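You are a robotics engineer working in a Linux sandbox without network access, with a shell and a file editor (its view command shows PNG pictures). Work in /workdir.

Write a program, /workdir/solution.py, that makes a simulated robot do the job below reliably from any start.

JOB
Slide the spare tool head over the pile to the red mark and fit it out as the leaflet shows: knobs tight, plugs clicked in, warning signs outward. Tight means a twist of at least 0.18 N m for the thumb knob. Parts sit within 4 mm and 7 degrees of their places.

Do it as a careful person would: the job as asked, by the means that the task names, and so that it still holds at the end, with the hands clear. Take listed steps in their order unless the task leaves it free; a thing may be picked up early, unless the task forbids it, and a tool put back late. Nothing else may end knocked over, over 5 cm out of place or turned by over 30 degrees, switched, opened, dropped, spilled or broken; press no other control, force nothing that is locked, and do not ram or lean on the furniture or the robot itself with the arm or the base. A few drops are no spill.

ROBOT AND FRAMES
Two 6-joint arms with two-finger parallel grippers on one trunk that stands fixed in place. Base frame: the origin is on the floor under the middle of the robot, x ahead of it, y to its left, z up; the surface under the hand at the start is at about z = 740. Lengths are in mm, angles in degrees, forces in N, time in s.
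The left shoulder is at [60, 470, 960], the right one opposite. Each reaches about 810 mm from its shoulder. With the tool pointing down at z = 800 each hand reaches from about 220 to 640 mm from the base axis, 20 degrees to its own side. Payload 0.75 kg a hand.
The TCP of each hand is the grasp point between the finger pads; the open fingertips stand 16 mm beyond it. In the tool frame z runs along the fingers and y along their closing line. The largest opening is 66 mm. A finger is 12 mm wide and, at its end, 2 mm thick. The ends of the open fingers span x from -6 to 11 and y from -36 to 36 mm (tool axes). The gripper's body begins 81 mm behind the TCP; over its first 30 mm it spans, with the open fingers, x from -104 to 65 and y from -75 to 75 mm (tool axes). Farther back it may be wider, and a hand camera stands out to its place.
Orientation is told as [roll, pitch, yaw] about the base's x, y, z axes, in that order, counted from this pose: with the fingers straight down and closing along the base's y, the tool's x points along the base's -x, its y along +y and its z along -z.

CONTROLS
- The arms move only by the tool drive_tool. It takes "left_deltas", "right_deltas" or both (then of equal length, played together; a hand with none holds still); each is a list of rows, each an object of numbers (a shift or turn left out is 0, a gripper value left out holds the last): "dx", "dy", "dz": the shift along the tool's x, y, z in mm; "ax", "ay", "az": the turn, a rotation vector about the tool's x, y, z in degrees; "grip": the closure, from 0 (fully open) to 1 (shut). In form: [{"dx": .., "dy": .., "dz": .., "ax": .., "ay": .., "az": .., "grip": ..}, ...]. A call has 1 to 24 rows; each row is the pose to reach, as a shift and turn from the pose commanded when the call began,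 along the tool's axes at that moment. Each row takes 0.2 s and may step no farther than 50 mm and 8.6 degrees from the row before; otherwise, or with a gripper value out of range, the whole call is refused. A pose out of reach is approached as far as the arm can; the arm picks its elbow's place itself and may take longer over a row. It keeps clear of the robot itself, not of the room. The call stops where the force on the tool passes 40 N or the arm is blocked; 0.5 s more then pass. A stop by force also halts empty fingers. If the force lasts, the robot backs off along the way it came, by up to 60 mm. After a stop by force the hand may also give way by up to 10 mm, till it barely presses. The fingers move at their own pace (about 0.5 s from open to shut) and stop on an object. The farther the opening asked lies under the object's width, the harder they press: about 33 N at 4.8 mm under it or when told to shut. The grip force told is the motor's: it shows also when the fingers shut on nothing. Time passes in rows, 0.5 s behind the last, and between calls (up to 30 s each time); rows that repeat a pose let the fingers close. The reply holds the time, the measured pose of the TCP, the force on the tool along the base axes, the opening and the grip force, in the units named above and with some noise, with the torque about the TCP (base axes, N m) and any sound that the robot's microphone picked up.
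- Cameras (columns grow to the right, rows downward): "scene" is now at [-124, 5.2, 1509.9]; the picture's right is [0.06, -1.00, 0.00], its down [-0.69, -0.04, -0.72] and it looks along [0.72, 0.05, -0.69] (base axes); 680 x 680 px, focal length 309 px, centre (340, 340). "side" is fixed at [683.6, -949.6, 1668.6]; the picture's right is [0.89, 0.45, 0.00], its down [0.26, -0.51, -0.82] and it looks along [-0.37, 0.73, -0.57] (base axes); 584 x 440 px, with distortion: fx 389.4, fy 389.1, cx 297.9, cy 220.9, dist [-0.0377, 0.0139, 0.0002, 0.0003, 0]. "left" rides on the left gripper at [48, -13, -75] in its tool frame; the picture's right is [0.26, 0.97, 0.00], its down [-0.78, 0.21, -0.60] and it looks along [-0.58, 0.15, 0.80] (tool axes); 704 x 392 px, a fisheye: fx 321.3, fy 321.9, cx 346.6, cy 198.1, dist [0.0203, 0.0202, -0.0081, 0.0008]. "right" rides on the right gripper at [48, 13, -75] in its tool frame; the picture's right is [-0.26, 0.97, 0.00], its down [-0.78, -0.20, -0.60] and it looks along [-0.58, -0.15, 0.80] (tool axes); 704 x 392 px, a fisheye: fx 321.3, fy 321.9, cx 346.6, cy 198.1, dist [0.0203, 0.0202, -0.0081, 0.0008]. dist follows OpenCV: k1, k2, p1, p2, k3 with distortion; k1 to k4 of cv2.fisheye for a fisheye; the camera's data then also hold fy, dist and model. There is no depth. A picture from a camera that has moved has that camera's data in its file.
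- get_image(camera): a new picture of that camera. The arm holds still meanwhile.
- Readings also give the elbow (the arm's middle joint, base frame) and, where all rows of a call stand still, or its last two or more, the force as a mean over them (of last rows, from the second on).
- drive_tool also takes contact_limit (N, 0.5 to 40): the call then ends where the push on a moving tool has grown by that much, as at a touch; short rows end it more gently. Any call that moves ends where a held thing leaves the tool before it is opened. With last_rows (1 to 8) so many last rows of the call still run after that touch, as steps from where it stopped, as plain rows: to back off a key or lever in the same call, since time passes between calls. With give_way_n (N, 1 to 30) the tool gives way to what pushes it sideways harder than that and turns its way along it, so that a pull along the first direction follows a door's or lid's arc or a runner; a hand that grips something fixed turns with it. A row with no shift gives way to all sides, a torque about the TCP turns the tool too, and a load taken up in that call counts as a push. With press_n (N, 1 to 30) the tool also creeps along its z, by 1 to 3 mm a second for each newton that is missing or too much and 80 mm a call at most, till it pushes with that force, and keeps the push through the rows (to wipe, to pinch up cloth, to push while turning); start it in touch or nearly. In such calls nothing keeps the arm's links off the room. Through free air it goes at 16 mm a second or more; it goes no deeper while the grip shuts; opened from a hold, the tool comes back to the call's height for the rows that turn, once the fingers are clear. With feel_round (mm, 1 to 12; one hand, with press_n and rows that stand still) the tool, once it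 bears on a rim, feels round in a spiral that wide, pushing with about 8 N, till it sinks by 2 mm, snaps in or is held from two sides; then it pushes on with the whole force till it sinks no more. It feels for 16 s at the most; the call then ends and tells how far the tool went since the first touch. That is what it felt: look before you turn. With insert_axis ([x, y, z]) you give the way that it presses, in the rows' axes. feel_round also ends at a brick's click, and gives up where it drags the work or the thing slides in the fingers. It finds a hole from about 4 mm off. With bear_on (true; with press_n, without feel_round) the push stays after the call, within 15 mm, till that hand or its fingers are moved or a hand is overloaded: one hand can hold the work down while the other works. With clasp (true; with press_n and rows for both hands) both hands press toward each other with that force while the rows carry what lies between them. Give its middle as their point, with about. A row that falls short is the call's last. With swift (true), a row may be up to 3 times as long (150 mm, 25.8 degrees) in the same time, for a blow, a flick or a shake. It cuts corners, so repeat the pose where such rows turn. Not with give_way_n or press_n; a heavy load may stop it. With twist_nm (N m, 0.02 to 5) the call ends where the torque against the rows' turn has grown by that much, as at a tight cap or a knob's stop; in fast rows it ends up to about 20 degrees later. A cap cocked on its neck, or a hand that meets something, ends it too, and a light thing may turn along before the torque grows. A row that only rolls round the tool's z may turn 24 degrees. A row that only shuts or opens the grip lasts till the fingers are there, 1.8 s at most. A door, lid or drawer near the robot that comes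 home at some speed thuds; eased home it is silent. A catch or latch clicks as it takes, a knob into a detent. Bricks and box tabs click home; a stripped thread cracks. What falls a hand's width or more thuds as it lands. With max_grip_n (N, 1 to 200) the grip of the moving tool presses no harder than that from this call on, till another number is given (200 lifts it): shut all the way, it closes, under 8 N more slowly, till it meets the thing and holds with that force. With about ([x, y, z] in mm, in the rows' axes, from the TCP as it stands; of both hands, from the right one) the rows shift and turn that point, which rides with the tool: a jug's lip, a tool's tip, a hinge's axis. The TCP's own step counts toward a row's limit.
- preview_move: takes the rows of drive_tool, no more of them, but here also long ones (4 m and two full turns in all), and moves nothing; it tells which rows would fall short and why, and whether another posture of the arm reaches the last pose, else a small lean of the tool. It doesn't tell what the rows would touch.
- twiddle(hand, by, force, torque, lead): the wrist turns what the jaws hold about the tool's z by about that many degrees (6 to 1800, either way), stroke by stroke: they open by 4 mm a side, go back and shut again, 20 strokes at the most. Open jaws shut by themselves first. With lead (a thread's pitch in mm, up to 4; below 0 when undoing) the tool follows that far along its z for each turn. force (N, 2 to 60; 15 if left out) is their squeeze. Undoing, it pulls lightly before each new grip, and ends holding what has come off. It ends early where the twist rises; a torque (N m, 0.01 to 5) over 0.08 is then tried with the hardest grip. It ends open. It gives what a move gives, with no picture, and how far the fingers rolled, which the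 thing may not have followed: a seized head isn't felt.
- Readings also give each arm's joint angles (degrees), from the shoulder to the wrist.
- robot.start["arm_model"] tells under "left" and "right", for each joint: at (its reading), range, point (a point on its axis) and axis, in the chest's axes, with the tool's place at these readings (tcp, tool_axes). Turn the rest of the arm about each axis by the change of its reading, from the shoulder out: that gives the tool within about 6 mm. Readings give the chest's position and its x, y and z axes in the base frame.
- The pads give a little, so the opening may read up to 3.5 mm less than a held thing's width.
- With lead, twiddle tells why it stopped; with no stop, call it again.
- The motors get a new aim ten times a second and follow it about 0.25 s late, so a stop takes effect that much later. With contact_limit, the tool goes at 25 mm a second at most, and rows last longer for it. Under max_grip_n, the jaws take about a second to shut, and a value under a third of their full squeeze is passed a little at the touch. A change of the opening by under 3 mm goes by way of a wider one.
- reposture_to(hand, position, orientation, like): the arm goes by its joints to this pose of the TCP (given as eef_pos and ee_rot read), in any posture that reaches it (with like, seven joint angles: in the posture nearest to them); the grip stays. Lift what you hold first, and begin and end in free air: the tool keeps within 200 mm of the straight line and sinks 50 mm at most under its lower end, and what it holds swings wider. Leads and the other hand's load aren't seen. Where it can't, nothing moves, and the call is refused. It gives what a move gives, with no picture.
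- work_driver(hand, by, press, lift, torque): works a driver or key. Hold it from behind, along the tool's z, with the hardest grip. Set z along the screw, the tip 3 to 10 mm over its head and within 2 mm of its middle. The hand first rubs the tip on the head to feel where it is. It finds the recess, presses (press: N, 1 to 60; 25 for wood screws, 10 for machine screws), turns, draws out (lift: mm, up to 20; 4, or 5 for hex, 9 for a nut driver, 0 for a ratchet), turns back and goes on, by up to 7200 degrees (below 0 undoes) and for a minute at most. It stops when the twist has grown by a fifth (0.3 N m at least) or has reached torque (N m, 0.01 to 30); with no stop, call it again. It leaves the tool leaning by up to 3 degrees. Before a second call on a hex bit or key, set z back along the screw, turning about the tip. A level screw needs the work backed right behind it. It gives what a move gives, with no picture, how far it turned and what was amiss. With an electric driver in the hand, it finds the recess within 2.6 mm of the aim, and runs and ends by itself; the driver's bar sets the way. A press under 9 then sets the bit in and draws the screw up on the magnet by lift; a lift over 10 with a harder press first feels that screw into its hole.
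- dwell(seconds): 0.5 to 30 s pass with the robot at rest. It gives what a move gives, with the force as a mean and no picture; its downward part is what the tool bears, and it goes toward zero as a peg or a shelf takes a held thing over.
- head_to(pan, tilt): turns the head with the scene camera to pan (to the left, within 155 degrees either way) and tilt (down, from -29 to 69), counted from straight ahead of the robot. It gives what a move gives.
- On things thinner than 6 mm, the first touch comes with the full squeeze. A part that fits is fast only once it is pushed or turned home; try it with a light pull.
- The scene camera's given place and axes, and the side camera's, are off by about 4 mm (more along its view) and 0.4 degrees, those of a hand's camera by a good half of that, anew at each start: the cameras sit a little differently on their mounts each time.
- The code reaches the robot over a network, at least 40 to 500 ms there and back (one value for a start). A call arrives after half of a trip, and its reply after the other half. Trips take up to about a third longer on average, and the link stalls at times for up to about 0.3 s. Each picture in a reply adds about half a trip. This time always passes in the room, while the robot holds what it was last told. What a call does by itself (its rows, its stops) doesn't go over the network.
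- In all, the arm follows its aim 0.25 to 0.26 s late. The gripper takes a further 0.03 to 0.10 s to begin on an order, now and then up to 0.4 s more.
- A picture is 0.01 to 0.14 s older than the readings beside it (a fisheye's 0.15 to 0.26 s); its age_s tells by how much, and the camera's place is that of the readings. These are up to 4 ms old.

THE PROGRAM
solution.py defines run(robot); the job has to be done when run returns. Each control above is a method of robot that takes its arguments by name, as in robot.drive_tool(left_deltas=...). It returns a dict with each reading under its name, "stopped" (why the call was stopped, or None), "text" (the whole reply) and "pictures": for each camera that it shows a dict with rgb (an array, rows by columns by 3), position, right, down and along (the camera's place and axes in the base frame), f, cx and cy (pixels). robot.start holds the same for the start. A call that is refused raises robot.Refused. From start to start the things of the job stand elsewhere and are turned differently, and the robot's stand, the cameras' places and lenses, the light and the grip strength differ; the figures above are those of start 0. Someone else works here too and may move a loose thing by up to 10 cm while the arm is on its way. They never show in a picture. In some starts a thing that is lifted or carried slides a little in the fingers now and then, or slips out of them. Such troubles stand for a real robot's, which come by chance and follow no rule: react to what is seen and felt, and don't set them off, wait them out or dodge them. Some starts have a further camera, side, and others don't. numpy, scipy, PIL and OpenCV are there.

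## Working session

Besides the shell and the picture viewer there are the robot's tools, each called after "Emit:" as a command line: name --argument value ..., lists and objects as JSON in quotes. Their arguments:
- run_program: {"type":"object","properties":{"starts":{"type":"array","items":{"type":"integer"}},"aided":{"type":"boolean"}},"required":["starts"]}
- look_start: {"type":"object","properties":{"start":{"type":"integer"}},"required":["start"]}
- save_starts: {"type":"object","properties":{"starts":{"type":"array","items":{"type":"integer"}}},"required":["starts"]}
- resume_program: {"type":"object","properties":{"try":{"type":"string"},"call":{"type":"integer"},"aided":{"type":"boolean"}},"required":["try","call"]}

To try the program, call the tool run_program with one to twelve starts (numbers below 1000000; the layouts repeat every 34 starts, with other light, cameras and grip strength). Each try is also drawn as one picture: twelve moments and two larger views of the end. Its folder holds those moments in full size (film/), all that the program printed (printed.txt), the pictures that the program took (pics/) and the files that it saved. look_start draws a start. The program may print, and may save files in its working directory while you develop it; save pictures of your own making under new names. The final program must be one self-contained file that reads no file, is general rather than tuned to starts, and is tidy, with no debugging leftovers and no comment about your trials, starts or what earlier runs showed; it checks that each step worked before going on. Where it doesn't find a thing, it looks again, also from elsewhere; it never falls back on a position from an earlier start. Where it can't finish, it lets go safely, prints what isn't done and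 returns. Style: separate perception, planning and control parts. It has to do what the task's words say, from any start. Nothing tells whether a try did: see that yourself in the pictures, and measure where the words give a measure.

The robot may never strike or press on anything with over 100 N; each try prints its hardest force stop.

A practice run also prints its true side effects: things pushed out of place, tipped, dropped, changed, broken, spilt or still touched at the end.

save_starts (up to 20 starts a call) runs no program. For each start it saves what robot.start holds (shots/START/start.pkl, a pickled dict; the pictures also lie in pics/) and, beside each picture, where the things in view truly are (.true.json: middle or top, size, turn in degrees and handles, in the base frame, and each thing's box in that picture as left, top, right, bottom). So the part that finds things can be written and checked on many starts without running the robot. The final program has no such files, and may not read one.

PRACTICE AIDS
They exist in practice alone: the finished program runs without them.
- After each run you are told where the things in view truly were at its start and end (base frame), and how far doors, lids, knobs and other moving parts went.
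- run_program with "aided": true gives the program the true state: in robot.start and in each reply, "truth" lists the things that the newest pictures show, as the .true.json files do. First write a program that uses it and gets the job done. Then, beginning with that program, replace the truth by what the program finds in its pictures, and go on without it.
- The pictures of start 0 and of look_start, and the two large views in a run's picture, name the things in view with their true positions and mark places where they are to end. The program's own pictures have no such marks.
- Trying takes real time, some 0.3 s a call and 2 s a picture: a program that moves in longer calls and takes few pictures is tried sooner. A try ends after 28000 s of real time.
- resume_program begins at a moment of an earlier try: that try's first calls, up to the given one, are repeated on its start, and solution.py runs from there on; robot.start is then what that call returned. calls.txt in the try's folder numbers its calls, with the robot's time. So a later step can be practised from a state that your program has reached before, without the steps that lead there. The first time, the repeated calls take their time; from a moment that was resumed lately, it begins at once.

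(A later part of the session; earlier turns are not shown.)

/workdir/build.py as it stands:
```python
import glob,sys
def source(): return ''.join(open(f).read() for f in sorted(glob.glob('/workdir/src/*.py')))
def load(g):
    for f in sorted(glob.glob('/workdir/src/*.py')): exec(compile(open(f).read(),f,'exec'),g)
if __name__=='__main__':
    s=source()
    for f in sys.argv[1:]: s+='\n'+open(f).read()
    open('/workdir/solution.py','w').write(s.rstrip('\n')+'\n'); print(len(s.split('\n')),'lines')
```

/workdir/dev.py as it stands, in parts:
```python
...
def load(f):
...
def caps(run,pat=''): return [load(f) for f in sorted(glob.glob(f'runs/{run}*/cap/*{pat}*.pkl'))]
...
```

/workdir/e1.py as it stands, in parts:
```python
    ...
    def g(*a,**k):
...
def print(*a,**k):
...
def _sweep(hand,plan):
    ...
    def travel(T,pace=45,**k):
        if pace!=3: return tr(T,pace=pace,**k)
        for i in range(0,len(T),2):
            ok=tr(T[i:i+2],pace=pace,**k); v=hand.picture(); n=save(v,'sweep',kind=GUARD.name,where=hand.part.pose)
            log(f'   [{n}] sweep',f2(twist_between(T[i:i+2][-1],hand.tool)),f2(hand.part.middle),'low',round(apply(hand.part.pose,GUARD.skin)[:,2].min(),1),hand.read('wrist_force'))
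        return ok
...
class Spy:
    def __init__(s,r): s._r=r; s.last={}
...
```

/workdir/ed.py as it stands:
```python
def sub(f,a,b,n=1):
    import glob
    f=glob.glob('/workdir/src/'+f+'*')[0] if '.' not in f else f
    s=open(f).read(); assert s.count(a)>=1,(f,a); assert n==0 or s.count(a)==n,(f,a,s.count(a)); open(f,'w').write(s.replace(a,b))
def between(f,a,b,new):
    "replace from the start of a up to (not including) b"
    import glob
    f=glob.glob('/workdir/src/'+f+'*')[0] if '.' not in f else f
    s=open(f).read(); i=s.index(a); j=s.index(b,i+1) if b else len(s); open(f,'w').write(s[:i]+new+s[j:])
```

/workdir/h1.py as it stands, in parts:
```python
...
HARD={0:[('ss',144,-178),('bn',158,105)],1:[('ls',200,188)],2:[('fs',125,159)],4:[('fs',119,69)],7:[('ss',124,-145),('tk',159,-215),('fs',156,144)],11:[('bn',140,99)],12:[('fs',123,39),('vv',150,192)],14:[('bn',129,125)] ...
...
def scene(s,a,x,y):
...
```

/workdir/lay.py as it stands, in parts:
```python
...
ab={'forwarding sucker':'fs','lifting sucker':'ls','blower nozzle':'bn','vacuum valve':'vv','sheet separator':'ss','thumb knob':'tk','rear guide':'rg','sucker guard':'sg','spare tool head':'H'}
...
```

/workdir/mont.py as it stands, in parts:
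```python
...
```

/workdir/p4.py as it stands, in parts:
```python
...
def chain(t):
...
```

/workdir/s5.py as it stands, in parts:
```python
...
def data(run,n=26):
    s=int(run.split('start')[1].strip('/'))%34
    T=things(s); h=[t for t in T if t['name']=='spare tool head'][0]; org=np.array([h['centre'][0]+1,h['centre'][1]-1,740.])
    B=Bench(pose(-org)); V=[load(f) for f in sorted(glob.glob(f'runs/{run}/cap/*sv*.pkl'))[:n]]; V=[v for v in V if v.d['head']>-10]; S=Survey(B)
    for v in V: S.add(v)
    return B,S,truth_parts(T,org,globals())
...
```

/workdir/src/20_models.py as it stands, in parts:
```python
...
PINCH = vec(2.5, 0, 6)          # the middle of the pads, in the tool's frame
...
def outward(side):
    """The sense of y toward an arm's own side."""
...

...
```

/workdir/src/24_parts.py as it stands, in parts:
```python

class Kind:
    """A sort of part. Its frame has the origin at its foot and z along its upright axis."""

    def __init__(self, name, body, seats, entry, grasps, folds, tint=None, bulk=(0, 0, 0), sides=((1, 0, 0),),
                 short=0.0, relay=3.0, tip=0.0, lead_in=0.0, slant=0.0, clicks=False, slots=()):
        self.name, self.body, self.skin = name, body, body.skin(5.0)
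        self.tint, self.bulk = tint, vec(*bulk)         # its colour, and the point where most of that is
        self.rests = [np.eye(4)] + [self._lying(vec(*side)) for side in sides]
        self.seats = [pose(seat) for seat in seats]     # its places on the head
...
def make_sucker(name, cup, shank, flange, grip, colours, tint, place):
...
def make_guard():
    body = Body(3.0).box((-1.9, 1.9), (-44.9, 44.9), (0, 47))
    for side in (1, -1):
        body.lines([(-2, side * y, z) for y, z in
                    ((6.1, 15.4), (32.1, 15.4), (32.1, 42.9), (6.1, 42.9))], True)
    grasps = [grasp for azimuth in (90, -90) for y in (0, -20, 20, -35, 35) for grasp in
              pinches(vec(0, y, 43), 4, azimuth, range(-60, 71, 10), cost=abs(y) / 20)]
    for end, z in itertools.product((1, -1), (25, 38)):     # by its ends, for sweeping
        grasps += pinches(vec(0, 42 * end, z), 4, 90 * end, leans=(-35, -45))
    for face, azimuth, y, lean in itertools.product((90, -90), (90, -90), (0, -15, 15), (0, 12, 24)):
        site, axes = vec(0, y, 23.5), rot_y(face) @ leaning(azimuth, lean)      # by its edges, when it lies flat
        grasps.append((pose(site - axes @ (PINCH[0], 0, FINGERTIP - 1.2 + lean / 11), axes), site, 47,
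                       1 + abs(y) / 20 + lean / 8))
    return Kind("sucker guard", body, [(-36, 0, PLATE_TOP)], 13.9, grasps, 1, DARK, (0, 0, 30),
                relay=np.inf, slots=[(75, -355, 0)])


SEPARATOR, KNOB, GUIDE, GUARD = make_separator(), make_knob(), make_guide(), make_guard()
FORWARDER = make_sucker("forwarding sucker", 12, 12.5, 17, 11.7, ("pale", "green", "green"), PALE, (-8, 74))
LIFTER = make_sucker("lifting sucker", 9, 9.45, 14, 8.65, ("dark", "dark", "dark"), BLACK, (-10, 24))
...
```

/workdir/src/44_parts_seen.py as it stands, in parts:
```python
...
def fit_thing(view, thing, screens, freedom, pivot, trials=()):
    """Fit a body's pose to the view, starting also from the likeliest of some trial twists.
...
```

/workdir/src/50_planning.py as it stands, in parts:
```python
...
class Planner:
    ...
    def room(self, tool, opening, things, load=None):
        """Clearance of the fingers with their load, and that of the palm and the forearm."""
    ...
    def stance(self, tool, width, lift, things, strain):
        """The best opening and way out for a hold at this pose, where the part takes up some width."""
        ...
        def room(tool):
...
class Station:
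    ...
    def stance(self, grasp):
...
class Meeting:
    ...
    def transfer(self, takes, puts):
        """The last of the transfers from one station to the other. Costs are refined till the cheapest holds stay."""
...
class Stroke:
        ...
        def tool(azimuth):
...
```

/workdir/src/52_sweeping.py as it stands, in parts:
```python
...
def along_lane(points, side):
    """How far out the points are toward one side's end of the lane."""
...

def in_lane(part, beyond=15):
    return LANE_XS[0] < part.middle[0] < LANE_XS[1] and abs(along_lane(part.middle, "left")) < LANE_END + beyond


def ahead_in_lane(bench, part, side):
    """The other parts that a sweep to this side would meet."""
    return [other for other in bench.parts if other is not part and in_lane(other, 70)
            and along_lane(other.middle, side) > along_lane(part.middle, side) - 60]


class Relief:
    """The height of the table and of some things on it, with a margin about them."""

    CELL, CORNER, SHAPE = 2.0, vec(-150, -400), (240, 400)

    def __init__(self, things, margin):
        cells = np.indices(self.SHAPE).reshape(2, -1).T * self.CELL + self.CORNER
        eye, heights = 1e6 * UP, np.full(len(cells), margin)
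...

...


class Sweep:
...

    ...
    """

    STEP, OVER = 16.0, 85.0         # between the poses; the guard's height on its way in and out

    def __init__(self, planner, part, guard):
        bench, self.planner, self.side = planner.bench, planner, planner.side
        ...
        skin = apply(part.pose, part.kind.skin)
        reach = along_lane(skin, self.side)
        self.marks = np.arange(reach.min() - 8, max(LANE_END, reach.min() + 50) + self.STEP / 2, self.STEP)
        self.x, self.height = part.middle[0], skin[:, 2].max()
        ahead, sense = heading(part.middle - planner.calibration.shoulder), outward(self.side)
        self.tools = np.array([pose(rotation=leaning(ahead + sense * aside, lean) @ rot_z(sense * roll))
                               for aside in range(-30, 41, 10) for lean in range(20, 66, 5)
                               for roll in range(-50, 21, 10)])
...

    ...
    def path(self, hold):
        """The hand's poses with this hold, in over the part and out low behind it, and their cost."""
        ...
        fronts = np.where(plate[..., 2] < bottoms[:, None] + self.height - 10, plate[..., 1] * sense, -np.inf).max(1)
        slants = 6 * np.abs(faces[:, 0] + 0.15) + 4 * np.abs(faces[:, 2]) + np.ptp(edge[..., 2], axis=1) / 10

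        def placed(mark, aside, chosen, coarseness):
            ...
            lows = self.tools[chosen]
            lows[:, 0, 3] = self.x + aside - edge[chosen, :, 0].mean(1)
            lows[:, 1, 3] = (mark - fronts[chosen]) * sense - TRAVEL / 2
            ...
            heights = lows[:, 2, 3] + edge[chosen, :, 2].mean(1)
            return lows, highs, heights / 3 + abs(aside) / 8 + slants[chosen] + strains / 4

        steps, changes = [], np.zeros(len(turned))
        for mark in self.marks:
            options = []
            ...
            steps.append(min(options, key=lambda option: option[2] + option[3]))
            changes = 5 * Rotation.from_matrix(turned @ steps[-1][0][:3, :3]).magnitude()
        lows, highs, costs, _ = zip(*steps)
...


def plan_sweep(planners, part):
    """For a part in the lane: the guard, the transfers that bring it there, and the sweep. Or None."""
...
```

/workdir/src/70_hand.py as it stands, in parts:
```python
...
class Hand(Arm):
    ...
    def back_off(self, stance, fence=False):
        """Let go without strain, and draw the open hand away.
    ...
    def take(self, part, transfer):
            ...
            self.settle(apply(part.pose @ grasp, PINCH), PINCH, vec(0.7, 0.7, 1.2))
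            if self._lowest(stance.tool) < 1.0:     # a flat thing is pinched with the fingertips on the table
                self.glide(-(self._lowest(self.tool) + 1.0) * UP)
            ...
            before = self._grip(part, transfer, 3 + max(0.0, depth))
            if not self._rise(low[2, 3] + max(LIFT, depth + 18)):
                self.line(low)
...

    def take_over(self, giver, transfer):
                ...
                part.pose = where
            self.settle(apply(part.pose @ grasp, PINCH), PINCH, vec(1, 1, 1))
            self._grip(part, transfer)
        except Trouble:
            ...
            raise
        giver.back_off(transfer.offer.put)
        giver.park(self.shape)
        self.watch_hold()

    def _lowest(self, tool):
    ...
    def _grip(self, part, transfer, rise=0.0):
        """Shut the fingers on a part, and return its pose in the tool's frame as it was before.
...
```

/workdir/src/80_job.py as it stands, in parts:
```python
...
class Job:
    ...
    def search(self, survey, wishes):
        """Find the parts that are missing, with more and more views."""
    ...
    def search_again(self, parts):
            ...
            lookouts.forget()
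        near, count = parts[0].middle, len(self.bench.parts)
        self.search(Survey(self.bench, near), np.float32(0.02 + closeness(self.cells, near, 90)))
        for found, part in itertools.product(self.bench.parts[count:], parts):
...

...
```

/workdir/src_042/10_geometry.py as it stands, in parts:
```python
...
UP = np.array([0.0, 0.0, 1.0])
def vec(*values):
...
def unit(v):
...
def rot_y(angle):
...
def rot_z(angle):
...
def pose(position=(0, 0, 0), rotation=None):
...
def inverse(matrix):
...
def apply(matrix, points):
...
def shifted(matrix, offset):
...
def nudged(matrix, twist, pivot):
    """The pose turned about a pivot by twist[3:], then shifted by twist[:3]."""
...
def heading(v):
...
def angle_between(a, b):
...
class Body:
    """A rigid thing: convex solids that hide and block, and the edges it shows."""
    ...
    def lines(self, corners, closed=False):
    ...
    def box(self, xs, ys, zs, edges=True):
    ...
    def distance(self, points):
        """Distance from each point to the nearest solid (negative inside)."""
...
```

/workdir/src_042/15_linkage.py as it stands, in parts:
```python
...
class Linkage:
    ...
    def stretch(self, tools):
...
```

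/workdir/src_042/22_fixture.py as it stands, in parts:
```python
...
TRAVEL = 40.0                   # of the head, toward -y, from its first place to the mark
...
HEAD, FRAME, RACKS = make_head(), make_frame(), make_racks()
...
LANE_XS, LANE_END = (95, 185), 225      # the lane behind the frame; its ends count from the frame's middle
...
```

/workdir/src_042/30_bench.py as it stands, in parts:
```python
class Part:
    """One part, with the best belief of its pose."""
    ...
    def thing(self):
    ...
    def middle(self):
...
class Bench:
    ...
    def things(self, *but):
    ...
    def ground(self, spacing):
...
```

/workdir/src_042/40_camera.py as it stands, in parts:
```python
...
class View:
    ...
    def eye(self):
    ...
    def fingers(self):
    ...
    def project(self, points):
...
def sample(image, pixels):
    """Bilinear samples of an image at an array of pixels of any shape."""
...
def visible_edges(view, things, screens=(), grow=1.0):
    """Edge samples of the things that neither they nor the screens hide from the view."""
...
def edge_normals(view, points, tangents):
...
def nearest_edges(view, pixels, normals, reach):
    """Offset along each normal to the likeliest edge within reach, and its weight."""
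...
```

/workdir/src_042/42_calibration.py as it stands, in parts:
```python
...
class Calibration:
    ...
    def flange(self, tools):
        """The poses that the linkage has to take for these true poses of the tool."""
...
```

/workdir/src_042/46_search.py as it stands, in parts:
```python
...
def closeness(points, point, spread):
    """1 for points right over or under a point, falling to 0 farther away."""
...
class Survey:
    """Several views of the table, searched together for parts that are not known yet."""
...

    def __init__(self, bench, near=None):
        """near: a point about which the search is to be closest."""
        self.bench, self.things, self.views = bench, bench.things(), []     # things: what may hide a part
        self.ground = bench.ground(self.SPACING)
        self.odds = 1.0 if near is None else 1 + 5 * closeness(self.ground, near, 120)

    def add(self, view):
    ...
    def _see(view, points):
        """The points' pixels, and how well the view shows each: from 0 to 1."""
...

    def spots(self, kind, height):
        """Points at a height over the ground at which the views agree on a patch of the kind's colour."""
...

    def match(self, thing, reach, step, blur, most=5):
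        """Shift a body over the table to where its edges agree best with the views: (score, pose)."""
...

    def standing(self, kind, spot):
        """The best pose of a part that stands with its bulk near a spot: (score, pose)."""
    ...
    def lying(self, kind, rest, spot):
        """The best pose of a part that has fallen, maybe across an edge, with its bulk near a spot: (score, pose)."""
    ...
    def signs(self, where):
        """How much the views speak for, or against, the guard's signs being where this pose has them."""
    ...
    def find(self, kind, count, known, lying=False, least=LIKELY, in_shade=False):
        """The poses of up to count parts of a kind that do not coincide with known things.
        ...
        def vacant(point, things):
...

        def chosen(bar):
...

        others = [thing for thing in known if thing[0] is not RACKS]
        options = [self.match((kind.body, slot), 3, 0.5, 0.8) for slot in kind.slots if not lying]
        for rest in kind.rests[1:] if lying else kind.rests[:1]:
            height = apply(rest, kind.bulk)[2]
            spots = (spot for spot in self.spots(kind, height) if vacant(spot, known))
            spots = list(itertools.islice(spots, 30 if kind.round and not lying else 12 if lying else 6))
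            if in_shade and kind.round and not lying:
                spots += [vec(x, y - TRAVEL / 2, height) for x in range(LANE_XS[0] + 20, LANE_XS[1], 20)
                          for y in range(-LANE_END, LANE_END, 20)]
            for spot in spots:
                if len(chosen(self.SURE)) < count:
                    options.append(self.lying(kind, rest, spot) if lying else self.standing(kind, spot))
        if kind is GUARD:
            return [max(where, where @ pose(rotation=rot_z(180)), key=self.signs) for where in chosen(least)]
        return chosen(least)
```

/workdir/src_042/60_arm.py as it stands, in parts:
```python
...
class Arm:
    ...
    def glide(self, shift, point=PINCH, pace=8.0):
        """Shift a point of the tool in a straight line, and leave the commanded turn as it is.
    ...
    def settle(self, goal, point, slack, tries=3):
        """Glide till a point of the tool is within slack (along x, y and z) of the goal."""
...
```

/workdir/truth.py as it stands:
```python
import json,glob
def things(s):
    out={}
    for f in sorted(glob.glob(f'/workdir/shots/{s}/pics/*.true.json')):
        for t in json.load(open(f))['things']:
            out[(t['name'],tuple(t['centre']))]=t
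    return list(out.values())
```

```bash
cd /workdir && sed -n 116,232p src/40_camera.py; cat > b2.py <<'EOF'
from dev import *
R=[]
E={'y-':[(-45,5),(-45,43)],'y+':[(45,5),(45,43)],'z0':[(-40,0),(40,0)],'z1':[(-40,47.5),(40,47.5)],'a':[(-32,18),(-32,40)],'b':[(-6,18),(-6,40)],'c':[(6,18),(6,40)],'d':[(32,18),(32,40)],'s0':[(9,15.4),(29,15.4)],'s1':[(9,42.9),(29,42.9)]}
print(list(E))
for run in sorted(glob.glob('runs/043*')):
  for f in sorted(glob.glob(run+'/cap/*pre.pkl')):
    v=load(f)
    if v.d['kind']!='sucker guard' or v.d['where'][2,2]>.5 or v.eye[2]<115: continue
    w=v.d['where']; fl=pose(rotation=rot_z(heading(w[:3,2])))@pose((0,0,2),rot_y(90)); c=apply(w,(-2,0,24)); c=v.eye+(c-v.eye)*(v.eye[2]-4)/(v.eye[2]-c[2]); fl=shifted(fl,c-apply(fl,(-2,0,24)))
    o=[]
    for k,(a,b) in E.items():
        P=np.linspace((-2,*a),(-2,*b),9); t=unit(P[-1]-P[0]); n=np.abs(np.cross(t,(1,0,0))); s=np.arange(-2.5,2.51,.05)
        Q=apply(fl,P[None]+s[:,None,None]*n); g=sample(v.tone,v.project(Q)).mean(-1).mean(1); d=np.abs(np.gradient(cv2.GaussianBlur(g[:,None].astype(np.float32),(0,0),4)[:,0])); o.append(P[0]@n+s[d.argmax()])
    o=np.array(o); print(f[5:-4],np.round([o[1]-o[0],o[3]-o[2],o[7]-o[4],o[6]-o[5],o[9]-o[8],o[8]-o[2],o[3]-o[9]],1),round(v.eye[2]),round(w[2,3],1))
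EOF
python b2.py
```

```text
def visible_edges(view, things, screens=(), grow=1.0):
    """Edge samples of the things that neither they nor the screens hide from the view."""
    points, tangents = [], []
    for body, where in things:
        p, t = body.outline(apply(inverse(where), view.eye))
        points.append(apply(where, p))
        tangents.append(t @ where[:3, :3].T)
    points, tangents = np.vstack(points), np.vstack(tangents)
    keep = view.shows(view.project(points))
    keep &= np.abs((unit(points - view.eye) * tangents).sum(1)) < 0.97
    points, tangents = points[keep], tangents[keep]
    keep = ~hidden(view.eye, points, things, -0.15) & ~hidden(view.eye, points, screens, grow)
    return points[keep], tangents[keep]


def edge_normals(view, points, tangents):
    pixels = view.project(points)
    along = unit(view.project(points + 0.2 * tangents) - pixels)
    return pixels, np.stack([-along[..., 1], along[..., 0]], -1)


def edge_agreement(view, pixels, normals, blur=0):
    """Per sample, from -1 to 1: does the picture have an edge of that direction there?"""
    field = (sample(view.grain(blur), pixels).astype(np.float32) - 128) / 127
    nx, ny = normals[..., 0], normals[..., 1]
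    return (field[..., 0] * (nx * nx - ny * ny) + field[..., 1] * 2 * nx * ny) * view.shows(pixels)


def nearest_edges(view, pixels, normals, reach):
    """Offset along each normal to the likeliest edge within reach, and its weight."""
    steps = np.arange(-np.ceil(reach) - 1.5, np.ceil(reach) + 1.6, 0.5)
    line = pixels[:, None] + steps[:, None] * normals[:, None]
    along = np.stack([normals[:, 1], -normals[:, 0]], -1)[:, None]
    rows = [sample(view.tone, line + k * along) for k in (-1, 0, 1)]
    mean = sum(rows) / 3
    across = np.sqrt(((mean[:, 2:] - mean[:, :-2]) ** 2).mean(2))
    aside = np.sqrt((((rows[2] - rows[0]) / 2)[:, 1:-1] ** 2).mean(2))
    low, mid, high = across[:, :-2], across[:, 1:-1], across[:, 2:]
    clarity = (mid ** 2 - 2 * aside[:, 1:-1] ** 2).clip(0) / (mid ** 2 + 0.035 ** 2)
    merit = clarity * mid ** 0.25 * ((mid >= low) & (mid > high))
    merit = merit * np.exp(-0.5 * (steps[2:-2] / (0.7 * reach)) ** 2)
    i, k = np.arange(len(pixels)), merit.argmax(1)
    offsets = steps[2:-2][k]
    for _ in range(2):
        offsets = offsets + edge_centres(view, pixels + offsets[:, None] * normals, normals)
    return offsets, clarity[i, k] * (merit[i, k] > 0)


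def edge_centres(view, pixels, normals):
    """Offset along each normal to the middle of the step in light that lies near the pixel."""
    steps = np.arange(-2, 2.1, 0.5)
    line = pixels[:, None] + np.r_[steps - 0.25, 2.25][:, None] * normals[:, None]
    along = np.stack([normals[:, 1], -normals[:, 0]], -1)[:, None]
    rises = np.diff(sum(sample(view.light, line + k * along) for k in (-1, 0, 1)), axis=1)
    weights = (rises * rises[:, 3:6].sum(1, keepdims=True)).sum(2).clip(0) ** 2 + 1e-15
    return weights @ steps / weights.sum(1)


class Fit:
    """Result of an edge fit: the motion found, and how well the picture bears it out."""

    def __init__(self, motion, support, count, covariance):
        self.motion, self.support, self.count = motion, support, count
        self.covariance = covariance
        self.spread = np.sqrt(np.diag(covariance).clip(0))


def fit_edges(view, points, tangents, pivot, freedom, reaches=(6, 4, 3, 2, 1.5, 1.5)):
    """Move edge samples rigidly till they lie on the picture's edges.

    freedom is a 6 x n matrix: its columns are the twists about the pivot that are
    allowed, each as large as one standard deviation of what is known beforehand.
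    """
    count = freedom.shape[1]
    state, covariance, support = np.zeros(count), freedom @ freedom.T, 0.0
    if len(points) < 8:
        return Fit(np.eye(4), 0.0, len(points), covariance)
    for reach in reaches:
        motion = nudged(np.eye(4), freedom @ state, pivot)
        moved = apply(motion, points)
        pixels, normals = edge_normals(view, moved, tangents @ motion[:3, :3].T)
        offsets, weights = nearest_edges(view, pixels, normals, reach)
        weights = weights * view.shows(pixels)
        pull = np.stack([((view.project(moved + 0.1 * axis) - pixels) * normals).sum(1) * 10
                         for axis in np.eye(3)], 1)
        lever = moved - apply(motion, pivot)
        slope = np.c_[pull, np.radians(np.cross(lever, pull))] @ freedom
        change = np.zeros(count)
        for _ in range(4):
            miss = offsets - slope @ change
            trust = weights / (1 + (miss / (0.45 * reach)) ** 2) ** 2 / max(1.0, 0.5 * reach) ** 2
            info = slope.T @ (slope * trust[:, None]) + np.eye(count)
            change = np.linalg.solve(info, slope.T @ (trust * offsets) - state)
        state += change
        support = float(np.mean(weights * (np.abs(offsets - slope @ change) < 1.0)))
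        covariance = freedom @ np.linalg.solve(info, freedom.T)
    return Fit(nudged(np.eye(4), freedom @ state, pivot), support, len(points), covariance)


def best_swing(view, points, tangents, spans, step, blur):
    """Search turns about the eye that bring the edge samples onto edges; best first."""
    pixels, normals = edge_normals(view, points, tangents)
    axes = view.pose[:3, :3].T
    flow = np.stack([view.project(apply(nudged(np.eye(4), np.r_[0, 0, 0, axis], view.eye), points))
                     - pixels for axis in axes], -1)
    grids = [np.arange(-round(s / d), round(s / d) + 1) * d
             for s, d in zip(spans, (step, step, 2 * step))]
    turns = np.stack(np.meshgrid(*grids, indexing="ij"), -1).reshape(-1, 3)
    scores = np.concatenate([
        edge_agreement(view, pixels + np.einsum("pij,tj->tpi", flow, part), normals, blur).mean(1)
        for part in np.array_split(turns, 1 + len(turns) * len(points) // 400000)])
    best = []
    for i in np.argsort(-scores)[:200]:
        if len(best) < 3 and all(norm(turns[i] - other) > 4 * step for other in best):
            best.append(turns[i])
    return [nudged(np.eye(4), np.r_[0, 0, 0, t @ axes], view.eye) for t in best]

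['y-', 'y+', 'z0', 'z1', 'a', 'b', 'c', 'd', 's0', 's1']
043_start0/cap/063_pre [88.7 46.9 65.  11.1 29.  14.7  3.2] 144 3.4
043_start0/cap/065_pre [88.8 46.8 65.2 11.  29.1 14.5  3.2] 137 3.4
043_start0/cap/093_pre [90.2 46.9 64.9 11.2 29.  14.7  3.2] 139 4.2
043_start11/cap/062_pre [88.7 47.1 65.1 11.2 28.9 14.9  3.3] 139 3.9
043_start11/cap/086_pre [88.7 47.  65.1 11.2 28.9 14.9  3.2] 140 3.6
043_start12/cap/085_pre [87.4 47.4 64.9 11.1 29.  15.   3.4] 141 4.3
043_start4/cap/067_pre [88.6 47.1 64.7 11.3 28.6 15.1  3.5] 137 3.1
043_start4/cap/072_pre [88.8 47.1 64.9 11.3 28.6 15.1  3.4] 138 3.2
043_start4/cap/112_pre [88.8 47.1 64.8 11.3 28.7 15.   3.4] 138 3.4
043_start7/cap/068_pre [88.9 47.2 64.9 11.3 28.9 15.   3.4] 138 3.5
043_start7/cap/085_pre [87.2 47.3 64.4 11.4 28.8 15.2  3.3] 136 4.4
```

```bash
cd /workdir && cat > b3.py <<'EOF'
from dev import *
def model(t,L,H,y0,y1,z0,z1):
    b=Body(3.0).box((-t,t),(-L,L),(0,H))
    for s in (1,-1): b.lines([(-t-.1,s*y,z) for y,z in((y0,z0),(y1,z0),(y1,z1),(y0,z1))],True)
    return b
V=[v for r in('043_start4','043_start7','043_start11') for v in caps(r) if v.d.get('kind')=='sucker guard' and v.name[4:] in('pre','held')]
for m in((1.9,44.9,47,6.1,32.1,15.4,42.9),(2,45,48,6.1,32.1,16,43.7),(2,45,48,6,32,16,44),(2,45,47.6,6,32,15.8,43.6),(2,44.8,47.7,6,32,15.8,43.7)):
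    b=model(*m); S=[];Z=[];B=[];R=[]
    for v in V:
        w,f=fit_thing(v,(b,v.d['where']),v.fingers()+[(RACKS,np.eye(4))],np.diag([2,2,2,2,2,2.]),apply(v.d['where'],GUARD.middle))
        P,T=visible_edges(v,[(b,w)],v.fingers()+[(RACKS,np.eye(4))]); px,n=edge_normals(v,P,T); o,wt=nearest_edges(v,px,n,1.5); R.append(np.sqrt(np.average(np.minimum(o**2,1),weights=wt)))
        S.append(f.support)
        if v.name[4:]=='pre' and w[2,2]<.5: Z.append(apply(w,(0,0,24))[2])
        elif v.width>40: h=inverse(v.tool)@w; n=h[:3,0]; B.append((apply(h,(0,0,24))@n-n[0]*2.5)/n[2])
    print(m,round(np.mean(S),3),round(np.mean(R),3),'z',np.round(Z,1),'bite',np.round(B,1))
EOF
python b3.py
```

```text
(1.9, 44.9, 47, 6.1, 32.1, 15.4, 42.9) 0.816 0.408 z [2.9 2.6 3.1 2.7 3.  2.6 3.3 2.5 4.2 3.2 3.3 2.2 3.2 1.8] bite [10.9 11.3 11.6 11.5 10.1  9.9 12.8 12.7 12.1 12.5 13.4 13.3  8.5  9.  11.8 11.7 10.5 11.1 12.7 12.3 11.6 11.7 13.5 13.1]
(2, 45, 48, 6.1, 32.1, 16, 43.7) 0.794 0.431 z [1.5 1.8 1.5 2.  1.7 1.9 1.9 1.5 1.4 1.5 1.7 1.4 1.5 0.9] bite [11.9 12.7 12.5 12.  10.9 11.1 13.6 13.4 13.2 13.2 14.1 14.3  9.7  9.7 13.  13.  11.6 12.  13.4 13.1 12.3 12.8 14.4 13.7]
(2, 45, 48, 6, 32, 16, 44) 0.827 0.39 z [1.5 2.  1.5 2.  1.8 1.9 1.8 1.6 1.5 1.7 1.7 1.5 1.6 1. ] bite [11.5 11.9 12.4 12.2 11.2 11.3 13.6 13.4 12.9 13.3 14.2 14.2  9.4  9.7 12.7 12.7 11.4 11.7 13.4 13.1 13.1 13.3 14.3 13.9]
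(2, 45, 47.6, 6, 32, 15.8, 43.6) 0.825 0.39 z [1.9 2.1 2.1 2.3 2.1 2.2 2.4 2.  2.5 2.3 2.2 1.8 2.1 1.3] bite [11.1 11.5 12.1 12.  10.9 10.9 13.3 13.2 12.5 13.  13.9 13.9  9.   9.5 12.3 12.3 10.9 11.3 13.1 12.8 12.7 12.8 14.  13.6]
(2, 44.8, 47.7, 6, 32, 15.8, 43.7) 0.837 0.379 z [2.  2.2 2.1 2.4 2.3 2.3 2.4 1.9 2.2 2.  2.3 1.9 2.2 1.4] bite [11.4 11.7 12.  11.8 10.8 11.3 13.2 13.1 12.7 13.1 13.8 13.9  9.2  9.5 12.5 12.5 11.1 11.4 13.  12.8 12.5 12.6 13.8 13.5]
```

```bash
cd /workdir && cat > ed8.py <<'EOF'
from ed import *
sub('24','box((-1.9, 1.9), (-44.9, 44.9), (0, 47))','box((-2, 2), (-44.8, 44.8), (0, 47.7))')
sub('24','''        body.lines([(-2, side * y, z) for y, z in
                    ((6.1, 15.4), (32.1, 15.4), (32.1, 42.9), (6.1, 42.9))], True)''','''        body.lines([(-2.1, side * y, z) for y, z in ((6, 15.8), (32, 15.8), (32, 43.7), (6, 43.7))], True)''')
sub('24','leans=(-35, -45))','leans=(-35, -45), cost=4)')
sub('24','vec(0, y, 23.5)','vec(0, y, 23.85)')
sub('24','''site, 47,
''','''site, 47.7,
''')
sub('24','''class Kind:''','''class Kind:''')
sub('24','''SEPARATOR, KNOB, GUIDE, GUARD = make''','''SEPARATOR, KNOB, GUIDE, GUARD = make''')
between('70','''            if self._lowest(stance.tool) < 1.0:''','''            if not self._rise''','''            flat = self._lowest(stance.tool) < 1.0
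            if flat:        # it is pinched with the fingertips bearing lightly on the table
                self.glide(-(self._lowest(self.tool) + 4.5) * UP, pace=2.5)
            low, depth = self.tool, self.bench.depth(part.kind, part.pose)
            before = self._grip(part, transfer, 0 if flat else 3 + max(0.0, depth))
''')
sub('70','''            self.settle(apply(part.pose @ grasp, PINCH), PINCH, vec(1, 1, 1))
''','''            across = self.tool[:3, 1]       # the shutting fingers may push it into the other hand, but not out of it
            self.settle(apply(part.pose @ grasp, PINCH) - across * (across @ giver.tool[:3, 2]), PINCH, vec(1, 1, 1))
''')
sub('70','''        giver.back_off(transfer.offer.put)
''','''        giver.part = None
        if self.adrift:
            giver.command, giver.adrift = giver.read_tool, True
        giver.back_off(transfer.offer.put)
''')
# sweep
sub('52','''def in_lane(part, beyond=15):
    return LANE_XS[0] < part.middle[0] < LANE_XS[1] and abs(along_lane(part.middle, "left")) < LANE_END + beyond


def ahead_in_lane(bench, part, side):
    """The other parts that a sweep to this side would meet."""
    return [other for other in bench.parts if other is not part and in_lane(other, 70)
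            and along_lane(other.middle, side) > along_lane(part.middle, side) - 60]
''','''def in_lane(part):
    """Whether a part is behind the frame or the racks."""
    return LANE_XS[0] < part.middle[0] < LANE_XS[1] + 10 and abs(along_lane(part.middle, "left")) < LANE_END + 160


def sweep_end(part, side):
    """How far out a sweep is to bring a part."""
    return max(LANE_END + (15 if part.kind is SEPARATOR else 45), along_lane(part.middle, side) + 50)


def ahead_in_lane(bench, part, side):
    """The other parts that a sweep to this side would meet."""
    return [other for other in bench.parts if other is not part and in_lane(other)
            and along_lane(part.middle, side) - 60 < along_lane(other.middle, side) < sweep_end(part, side) + 60]
''')
sub('52','''    STEP, OVER = 16.0, 85.0         # between the poses; the guard's height on its way in and out
''','''    STEP, OVER = 16.0, 85.0         # between the poses; the guard's height on its way in and out
    BEST_X = 132.0                  # where a part is most easily taken, once it is past the frame
''')
sub('52','''        reach = along_lane(skin, self.side)
        self.marks = np.arange(reach.min() - 8, max(LANE_END, reach.min() + 50) + self.STEP / 2, self.STEP)
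''','''        self.marks = np.arange(along_lane(skin, self.side).min() - 8, sweep_end(part, self.side) - 8, self.STEP)
''')
sub('52','6 * np.abs(faces[:, 0] + 0.15) + 4 *','4 *')
sub('52','''            lows[:, 0, 3] = self.x + aside - edge''','''            lows[:, 0, 3] = x + aside - edge''')
sub('52','''            return lows, highs, heights / 3 + abs(aside) / 8 + slants[chosen] + strains / 4

        steps, changes = [], np.zeros(len(turned))
''','''            steering = 8 * np.abs(faces[chosen, 0] - np.clip((self.BEST_X - x) / 50, -0.45, 0))
            return lows, highs, heights / 3 + abs(aside) / 8 + slants[chosen] + steering + strains / 4

        steps, changes, x = [], np.zeros(len(turned)), self.x
''')
sub('52','''            changes = 5 * Rotation''','''            x += self.STEP * steps[-1][0][0, 1] * sense     # the part goes the way that the guard faces
            changes = 5 * Rotation''')
sub('52','for aside in range(-30, 41, 10)','for aside in range(-30, 61, 10)')
sub('52','CELL, CORNER, SHAPE = 2.0, vec(-150, -400), (240, 400)','CELL, CORNER, SHAPE = 2.0, vec(-150, -560), (240, 550)')
EOF
python ed8.py; sed -i 's/range(0,len(T),2)/range(0,len(T),2)/' e1.py; cat > z2.py <<'EOF'
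from p4 import *
for s in map(int,sys.argv[1:]):
    a,x,y=HARD[s][0]; B,P,org,p=scene(s,a,x,y); t0=time.time()
    g,ts,sw=plan_sweep(P,p)
    print(s,a,f'{time.time()-t0:.0f}s','ahead',[ab[q.kind.name] for q in ahead_in_lane(B,p,sw.side)],round(ts[0].cost),chain(ts[0]))
    hold=inverse(GUARD.grasps[ts[-1].grasp]); A,T,c=sw.path(hold); n=len(sw.marks); pl=sw.planner
    for t,h in list(zip(T,A[::-1]))[::-2][::-1]:
        e=apply(t@hold,[(0,-45*np.sign(inverse(hold)[1,3]),z) for z in (0,47)]); f=t[:3,1]*outward(sw.side)
        print('  ',e.round().ravel(),f'face {heading(f):.0f} tilt {np.degrees(np.arcsin(f[2])):.0f} lean {angle_between(t[:3,2],-UP):.0f} az {heading(t[:3,2]):.0f} room',np.round(pl.room(t,4,B.things(g,p,*ahead_in_lane(B,p,sw.side)),apply(hold,GUARD.skin)),1),'str',round(pl.linkage.stretch(pl.calibration.flange(h))))
EOF
(python z2.py 4 11 > a.txt & python z2.py 12 7 > b.txt; wait; cat a.txt b.txt)
```

```text
4 fs 23s ahead ['fs'] 35 r g23[-20, 43] 30/90>40/34 => l g142[42, 38] 37/-86>55/4
   [153.  18.  28. 109.  34.  28.] face 70 tilt -8 lean 55 az -26 room [ 4.1 15.1] str 598
   [152.  52.  19. 108.  68.  24.] face 71 tilt -8 lean 50 az -26 room [ 3.6 17.9] str 596
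   [163.  84.  15. 119. 100.  19.] face 71 tilt -8 lean 50 az -26 room [ 4.3 14.3] str 586
   [174. 125.   4. 128. 133.  12.] face 81 tilt -7 lean 45 az -16 room [ 3.6 13.3] str 600
   [178. 157.   3. 133. 165.  12.] face 81 tilt -7 lean 45 az -16 room [3.3 7. ] str 587
   [181. 194.   3. 135. 194.  12.] face 91 tilt -7 lean 45 az -6 room [3.3 9. ] str 579
   [181. 234.   3. 134. 231.   3.] face 94 tilt 0 lean 55 az 4 room [ 3.5 16. ] str 541
11 bn 21s ahead [] 31 r g10[0, 43] 42/67>33/34 => l g140[42, 25] 47/-107>50/6
   [165.  94.  20. 118.  97.  20.] face 86 tilt 0 lean 55 az -4 room [3.5 6. ] str 586
   [167. 126.  11. 121. 129.  15.] face 86 tilt 0 lean 50 az -4 room [3.5 9.4] str 592
   [169. 157.   3. 123. 156.  12.] face 93 tilt -7 lean 45 az -4 room [3.3 7.3] str 598
   [167. 188.   3. 122. 179.  12.] face 103 tilt -7 lean 45 az 6 room [3.3 4.2] str 594
   [161. 225.   3. 114. 220.   7.] face 96 tilt 0 lean 50 az 6 room [ 3.5 10.2] str 560
12 fs 22s ahead ['vv'] 37 r g23[-20, 43] 32/62>40/34 => l g142[42, 38] 37/-86>55/1
   [151. -14.  29. 108.   4.  29.] face 67 tilt -8 lean 55 az -29 room [ 4.  11.9] str 596
   [163.  18.  23. 120.  36.  23.] face 67 tilt -8 lean 55 az -29 room [ 4.  10.2] str 591
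   [168.  59.  14. 123.  70.  18.] face 78 tilt -8 lean 50 az -19 room [ 3.5 13.5] str 597
   [174. 101.  12. 128. 108.  16.] face 81 tilt 0 lean 50 az -9 room [ 3.5 10.2] str 593
   [177. 140.  10. 130. 139.  14.] face 91 tilt 0 lean 50 az 1 room [3.5 8.9] str 590
   [176. 172.   3. 130. 171.  11.] face 91 tilt 0 lean 45 az 1 room [3.5 5.6] str 597
   [176. 204.   3. 129. 203.  11.] face 91 tilt 0 lean 45 az 1 room [3.5 5.4] str 584
   [175. 236.   3. 128. 235.   3.] face 91 tilt 0 lean 55 az 1 room [ 3.5 17.3] str 532
7 ss 13s ahead ['tk'] 17 r g146[-42, 38] 35/90>45/-1
   [ 163. -112.    9.  117. -115.   17.] face -88 tilt -7 lean 45 az 9 room [ 4.2 13.4] str 599
   [ 164. -152.    6.  118. -151.   14.] face -91 tilt -0 lean 45 az -1 room [ 3.8 16.1] str 597
   [ 164. -184.    6.  117. -183.   14.] face -91 tilt -0 lean 45 az -1 room [ 3.6 16.1] str 578
   [ 169. -216.    3.  123. -215.   12.] face -91 tilt -0 lean 45 az -1 room [3.5 5.6] str 567
   [ 160. -240.    6.  114. -234.   14.] face -98 tilt -7 lean 45 az -1 room [ 5.5 10.3] str 543
```

```bash
cd /workdir && cat > ed9.py <<'EOF'
from ed import *
sub('52','steering = 8 *','steering = 14 *')
between('46','    def spots(self, kind, height):','    def match(','''    def spots(self, kind, height, broad=False):
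        """Points at a height over the ground at which the views agree on a patch of the kind's colour."""
        points, total, weight = self.ground + height * UP, 0.0, 0.3
        surround, blur = ((181, 181), 4.5) if broad else ((61, 61), 1.0)
        for view in self.views:
            pixels, weights = self._see(view, points)
            tint = (view.tone - view.table_tone) @ self.TO_TINT.T
            likeness = np.exp(-0.5 * (((tint - kind.tint[0]) / kind.tint[1]) ** 2).sum(2)).astype(np.float32)
            patch = cv2.GaussianBlur(likeness, (0, 0), 2.5) - 0.8 * cv2.blur(likeness, surround)
            total, weight = total + weights * sample(patch, pixels)[..., 0], weight + weights
        score = cv2.GaussianBlur(total / weight, (0, 0), blur) * self.odds
        peaks = (score == cv2.dilate(score, np.ones((9, 9)))) & (score > 0.05)
        return points[peaks][np.argsort(-score[peaks])]

''')
sub('46','''    def __init__(self, bench, near=None):
        """near: a point about which the search is to be closest."""
        self.bench, self.things, self.views = bench, bench.things(), []     # things: what may hide a part
        self.ground = bench.ground(self.SPACING)
        self.odds = 1.0 if near is None else 1 + 5 * closeness(self.ground, near, 120)
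''','''    def __init__(self, bench, lost=()):
        """lost: the parts to be found anew, as last believed. The search is closest about the first."""
        self.bench, self.things, self.views = bench, bench.things(), []     # things: what may hide a part
        self.ground, self.lost = bench.ground(self.SPACING), lost
        self.odds = 1 + 5 * closeness(self.ground, lost[0].middle, 120) if lost else 1.0
''')
between('46','''        others = [thing for thing in known if thing[0] is not RACKS]''',None,'''        others = [thing for thing in known if thing[0] is not RACKS]
        options = [self.match((kind.body, slot), 3, 0.5, 0.8) for slot in kind.slots if not lying]
        for rest in kind.rests if kind.topples and self.lost else kind.rests[1:] if lying else kind.rests[:1]:
            height, fallen = apply(rest, kind.bulk)[2], rest is not kind.rests[0]
            spots = (spot for spot in self.spots(kind, height, fallen and kind.topples) if vacant(spot, known))
            spots = list(itertools.islice(spots, 12 if fallen else 30 if kind.round else 6))
            if in_shade and kind.round and not fallen:
                spots += [vec(x, y - TRAVEL / 2, height) for x in range(LANE_XS[0] + 20, LANE_XS[1], 20)
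                          for y in range(-LANE_END, LANE_END, 20)]
            for spot in spots:
                if len(chosen(self.SURE)) < count:
                    options.append(self.lying(kind, rest, spot) if fallen else self.standing(kind, spot))
        if kind is GUARD:
            return [max(where @ GUARD_FLIPS, key=self.signs) for where in chosen(least)]
        return chosen(least)
''')
sub('24','''FORWARDER = make_sucker(''','''GUARD_FLIPS = np.array([nudged(np.eye(4), 180 * twist, GUARD.middle) for twist in np.eye(7, 6, -1)[[0, 6, 4, 5]]])
FORWARDER = make_sucker(''')
sub('80','''        near, count = parts[0].middle, len(self.bench.parts)
        self.search(Survey(self.bench, near), np.float32(0.02 + closeness(self.cells, near, 90)))''','''        count = len(self.bench.parts)
        self.search(Survey(self.bench, parts), np.float32(0.02 + closeness(self.cells, parts[0].middle, 90)))''')
EOF
python ed9.py; cat > s7.py <<'EOF'
from s5 import *
print(np.round(GUARD_FLIPS[:,:3,:3].diagonal(axis1=1,axis2=2)))
for run,lo,hi,near in (('043_start0',95,97,(-173,122)),('043_start0',100,102,(-173,122)),('043_start12',87,89,(-162,30)),('043_start12',92,94,(-162,30)),('043_start4',69,71,(-162,-69)),('037_start12',51,53,None),('037_start11',38,40,None),('037_start7',45,47,None)):
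    B,_,P=data(run,0); B.head=pose((0,-40,0)); B.parts=[p for p in P if p.kind is not GUARD]
    V=[load(f) for f in sorted(glob.glob(f'runs/{run}/cap/*sv*.pkl')) if lo<=int(f[-10:-7])<=hi]
    S=Survey(B,[Part(GUARD,pose((*(near or (-150,0)),0)))])
    for v in V: S.add(v)
    ok=lambda s:all(b.distance(apply(inverse(w),[s]))[0]>3 for b,w in B.things())
    sp=[s for s in S.spots(GUARD,2,True) if ok(s)][:3]; st=[s for s in S.spots(GUARD,30) if ok(s)][:4]
    print(run,len(V),near,'flat',[(s[:2].tolist(),round(S.lying(GUARD,GUARD.rests[1],s)[0],2)) for s in sp],'stand',[round(S.standing(GUARD,s)[0],2) for s in st])
    t0=time.time(); r=S.find(GUARD,1,B.things()); print('    ->',[(apply(w,GUARD.middle).round(),'up',np.round(w[2,:3]),heading(w[:3,2]).round(),[round(S.signs(x),2) for x in w@GUARD_FLIPS]) for w in r],round(time.time()-t0,1))
EOF
python s7.py 2>&1 | sed 's/np.float64//g'
```

```text
[[ 1.  1.  1.]
 [-1. -1.  1.]
 [ 1. -1. -1.]
 [-1.  1. -1.]]
043_start0 3 (-173, 122) flat [([-168.0, 130.0], (0.79))] stand [(0.45), (0.21), (0.3), (0.2)]
Traceback (most recent call last):
  File "/workdir/s7.py", line 11, in <module>
    t0=time.time(); r=S.find(GUARD,1,B.things()); print('    ->',[(apply(w,GUARD.middle).round(),'up',np.round(w[2,:3]),heading(w[:3,2]).round(),[round(S.signs(x),2) for x in w@GUARD_FLIPS]) for w in r],round(time.time()-t0,1))
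                                                                                                                        ^^^^^^^^^^^^^^^^^^^^^^
AttributeError: 'float' object has no attribute 'round'
```

```bash
cd /workdir && python - <<'EOF'
from ed import *
sub('46','for rest in kind.rests if kind.topples and self.lost else kind.rests[1:] if lying else kind.rests[:1]:','for rest in kind.rests[::-1] if kind.topples and self.lost else kind.rests[1:] if lying else kind.rests[:1]:')
sub('46','''            height, fallen = apply(rest, kind.bulk)[2], rest is not kind.rests[0]''','''            height, fallen = apply(rest, kind.bulk)[2], rest[2, 2] < 0.9''')
sub('s7.py','heading(w[:3,2]).round()','round(heading(w[:3,2]))')
EOF
python s7.py 2>&1 | sed 's/np.float64//g; s/np.float32//g'
```

```text
[[ 1.  1.  1.]
 [-1. -1.  1.]
 [ 1. -1. -1.]
 [-1.  1. -1.]]
043_start0 3 (-173, 122) flat [([-168.0, 130.0], (0.79))] stand [(0.45), (0.21), (0.3), (0.2)]
    -> [(array([-174.,  121.,    1.]), 'up', array([-1.,  0.,  0.]), -135, [(2.02), 0.0, (-0.24), 0.0])] 0.5
043_start0 3 (-173, 122) flat [([-172.0, 134.0], (0.79))] stand [(0.43), (0.19), (0.08), (0.15)]
    -> [(array([-174.,  121.,    1.]), 'up', array([-1.,  0.,  0.]), -135, [(2.01), 0.0, (-0.2), 0.0])] 0.5
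043_start12 3 (-162, 30) flat [([-164.0, 42.0], (0.79))] stand [(0.24), (0.18), (0.13), (0.12)]
    -> [(array([-163.,   30.,    2.]), 'up', array([-1.,  0.,  0.]), -130, [(1.91), 0.0, (-0.21), 0.0])] 0.5
043_start12 3 (-162, 30) flat [([-156.0, 34.0], (0.78))] stand [(0.24), (0.25), (0.23), (0.37)]
    -> [(array([-162.,   30.,    2.]), 'up', array([-1.,  0.,  0.]), -130, [(1.04), 0.0, (-0.26), 0.0])] 0.5
043_start4 3 (-162, -69) flat [([-176.0, -90.0], (0.44)), ([236.0, -166.0], (0.22))] stand [(0.18), (0.06), (0.18), (0.17)]
    -> [(array([-169.,  -75.,    1.]), 'up', array([1., 0., 0.]), 135, [0.0, (-0.54), 0.0, (-1.42)])] 1.3
037_start12 3 None flat [([-172.0, -34.0], (0.78))] stand [(0.22), (0.24), (0.22), (0.25)]
    -> [(array([-175.,  -43.,    2.]), 'up', array([-1., -0.,  0.]), -85, [(1.91), 0.0, (-0.28), 0.0])] 0.5
037_start11 3 None flat [([-184.0, 26.0], (0.54))] stand [(0.1), (0.1), (0.24), (0.05)]
    -> [(array([-191.,   18.,    1.]), 'up', array([1., 0., 0.]), -40, [0.0, (-0.63), 0.0, (-0.56)])] 0.5
037_start7 3 None flat [([296.0, -278.0], (0.23))] stand [(0.0), (0.2), (0.22), (0.12)]
    -> [] 0.9
```

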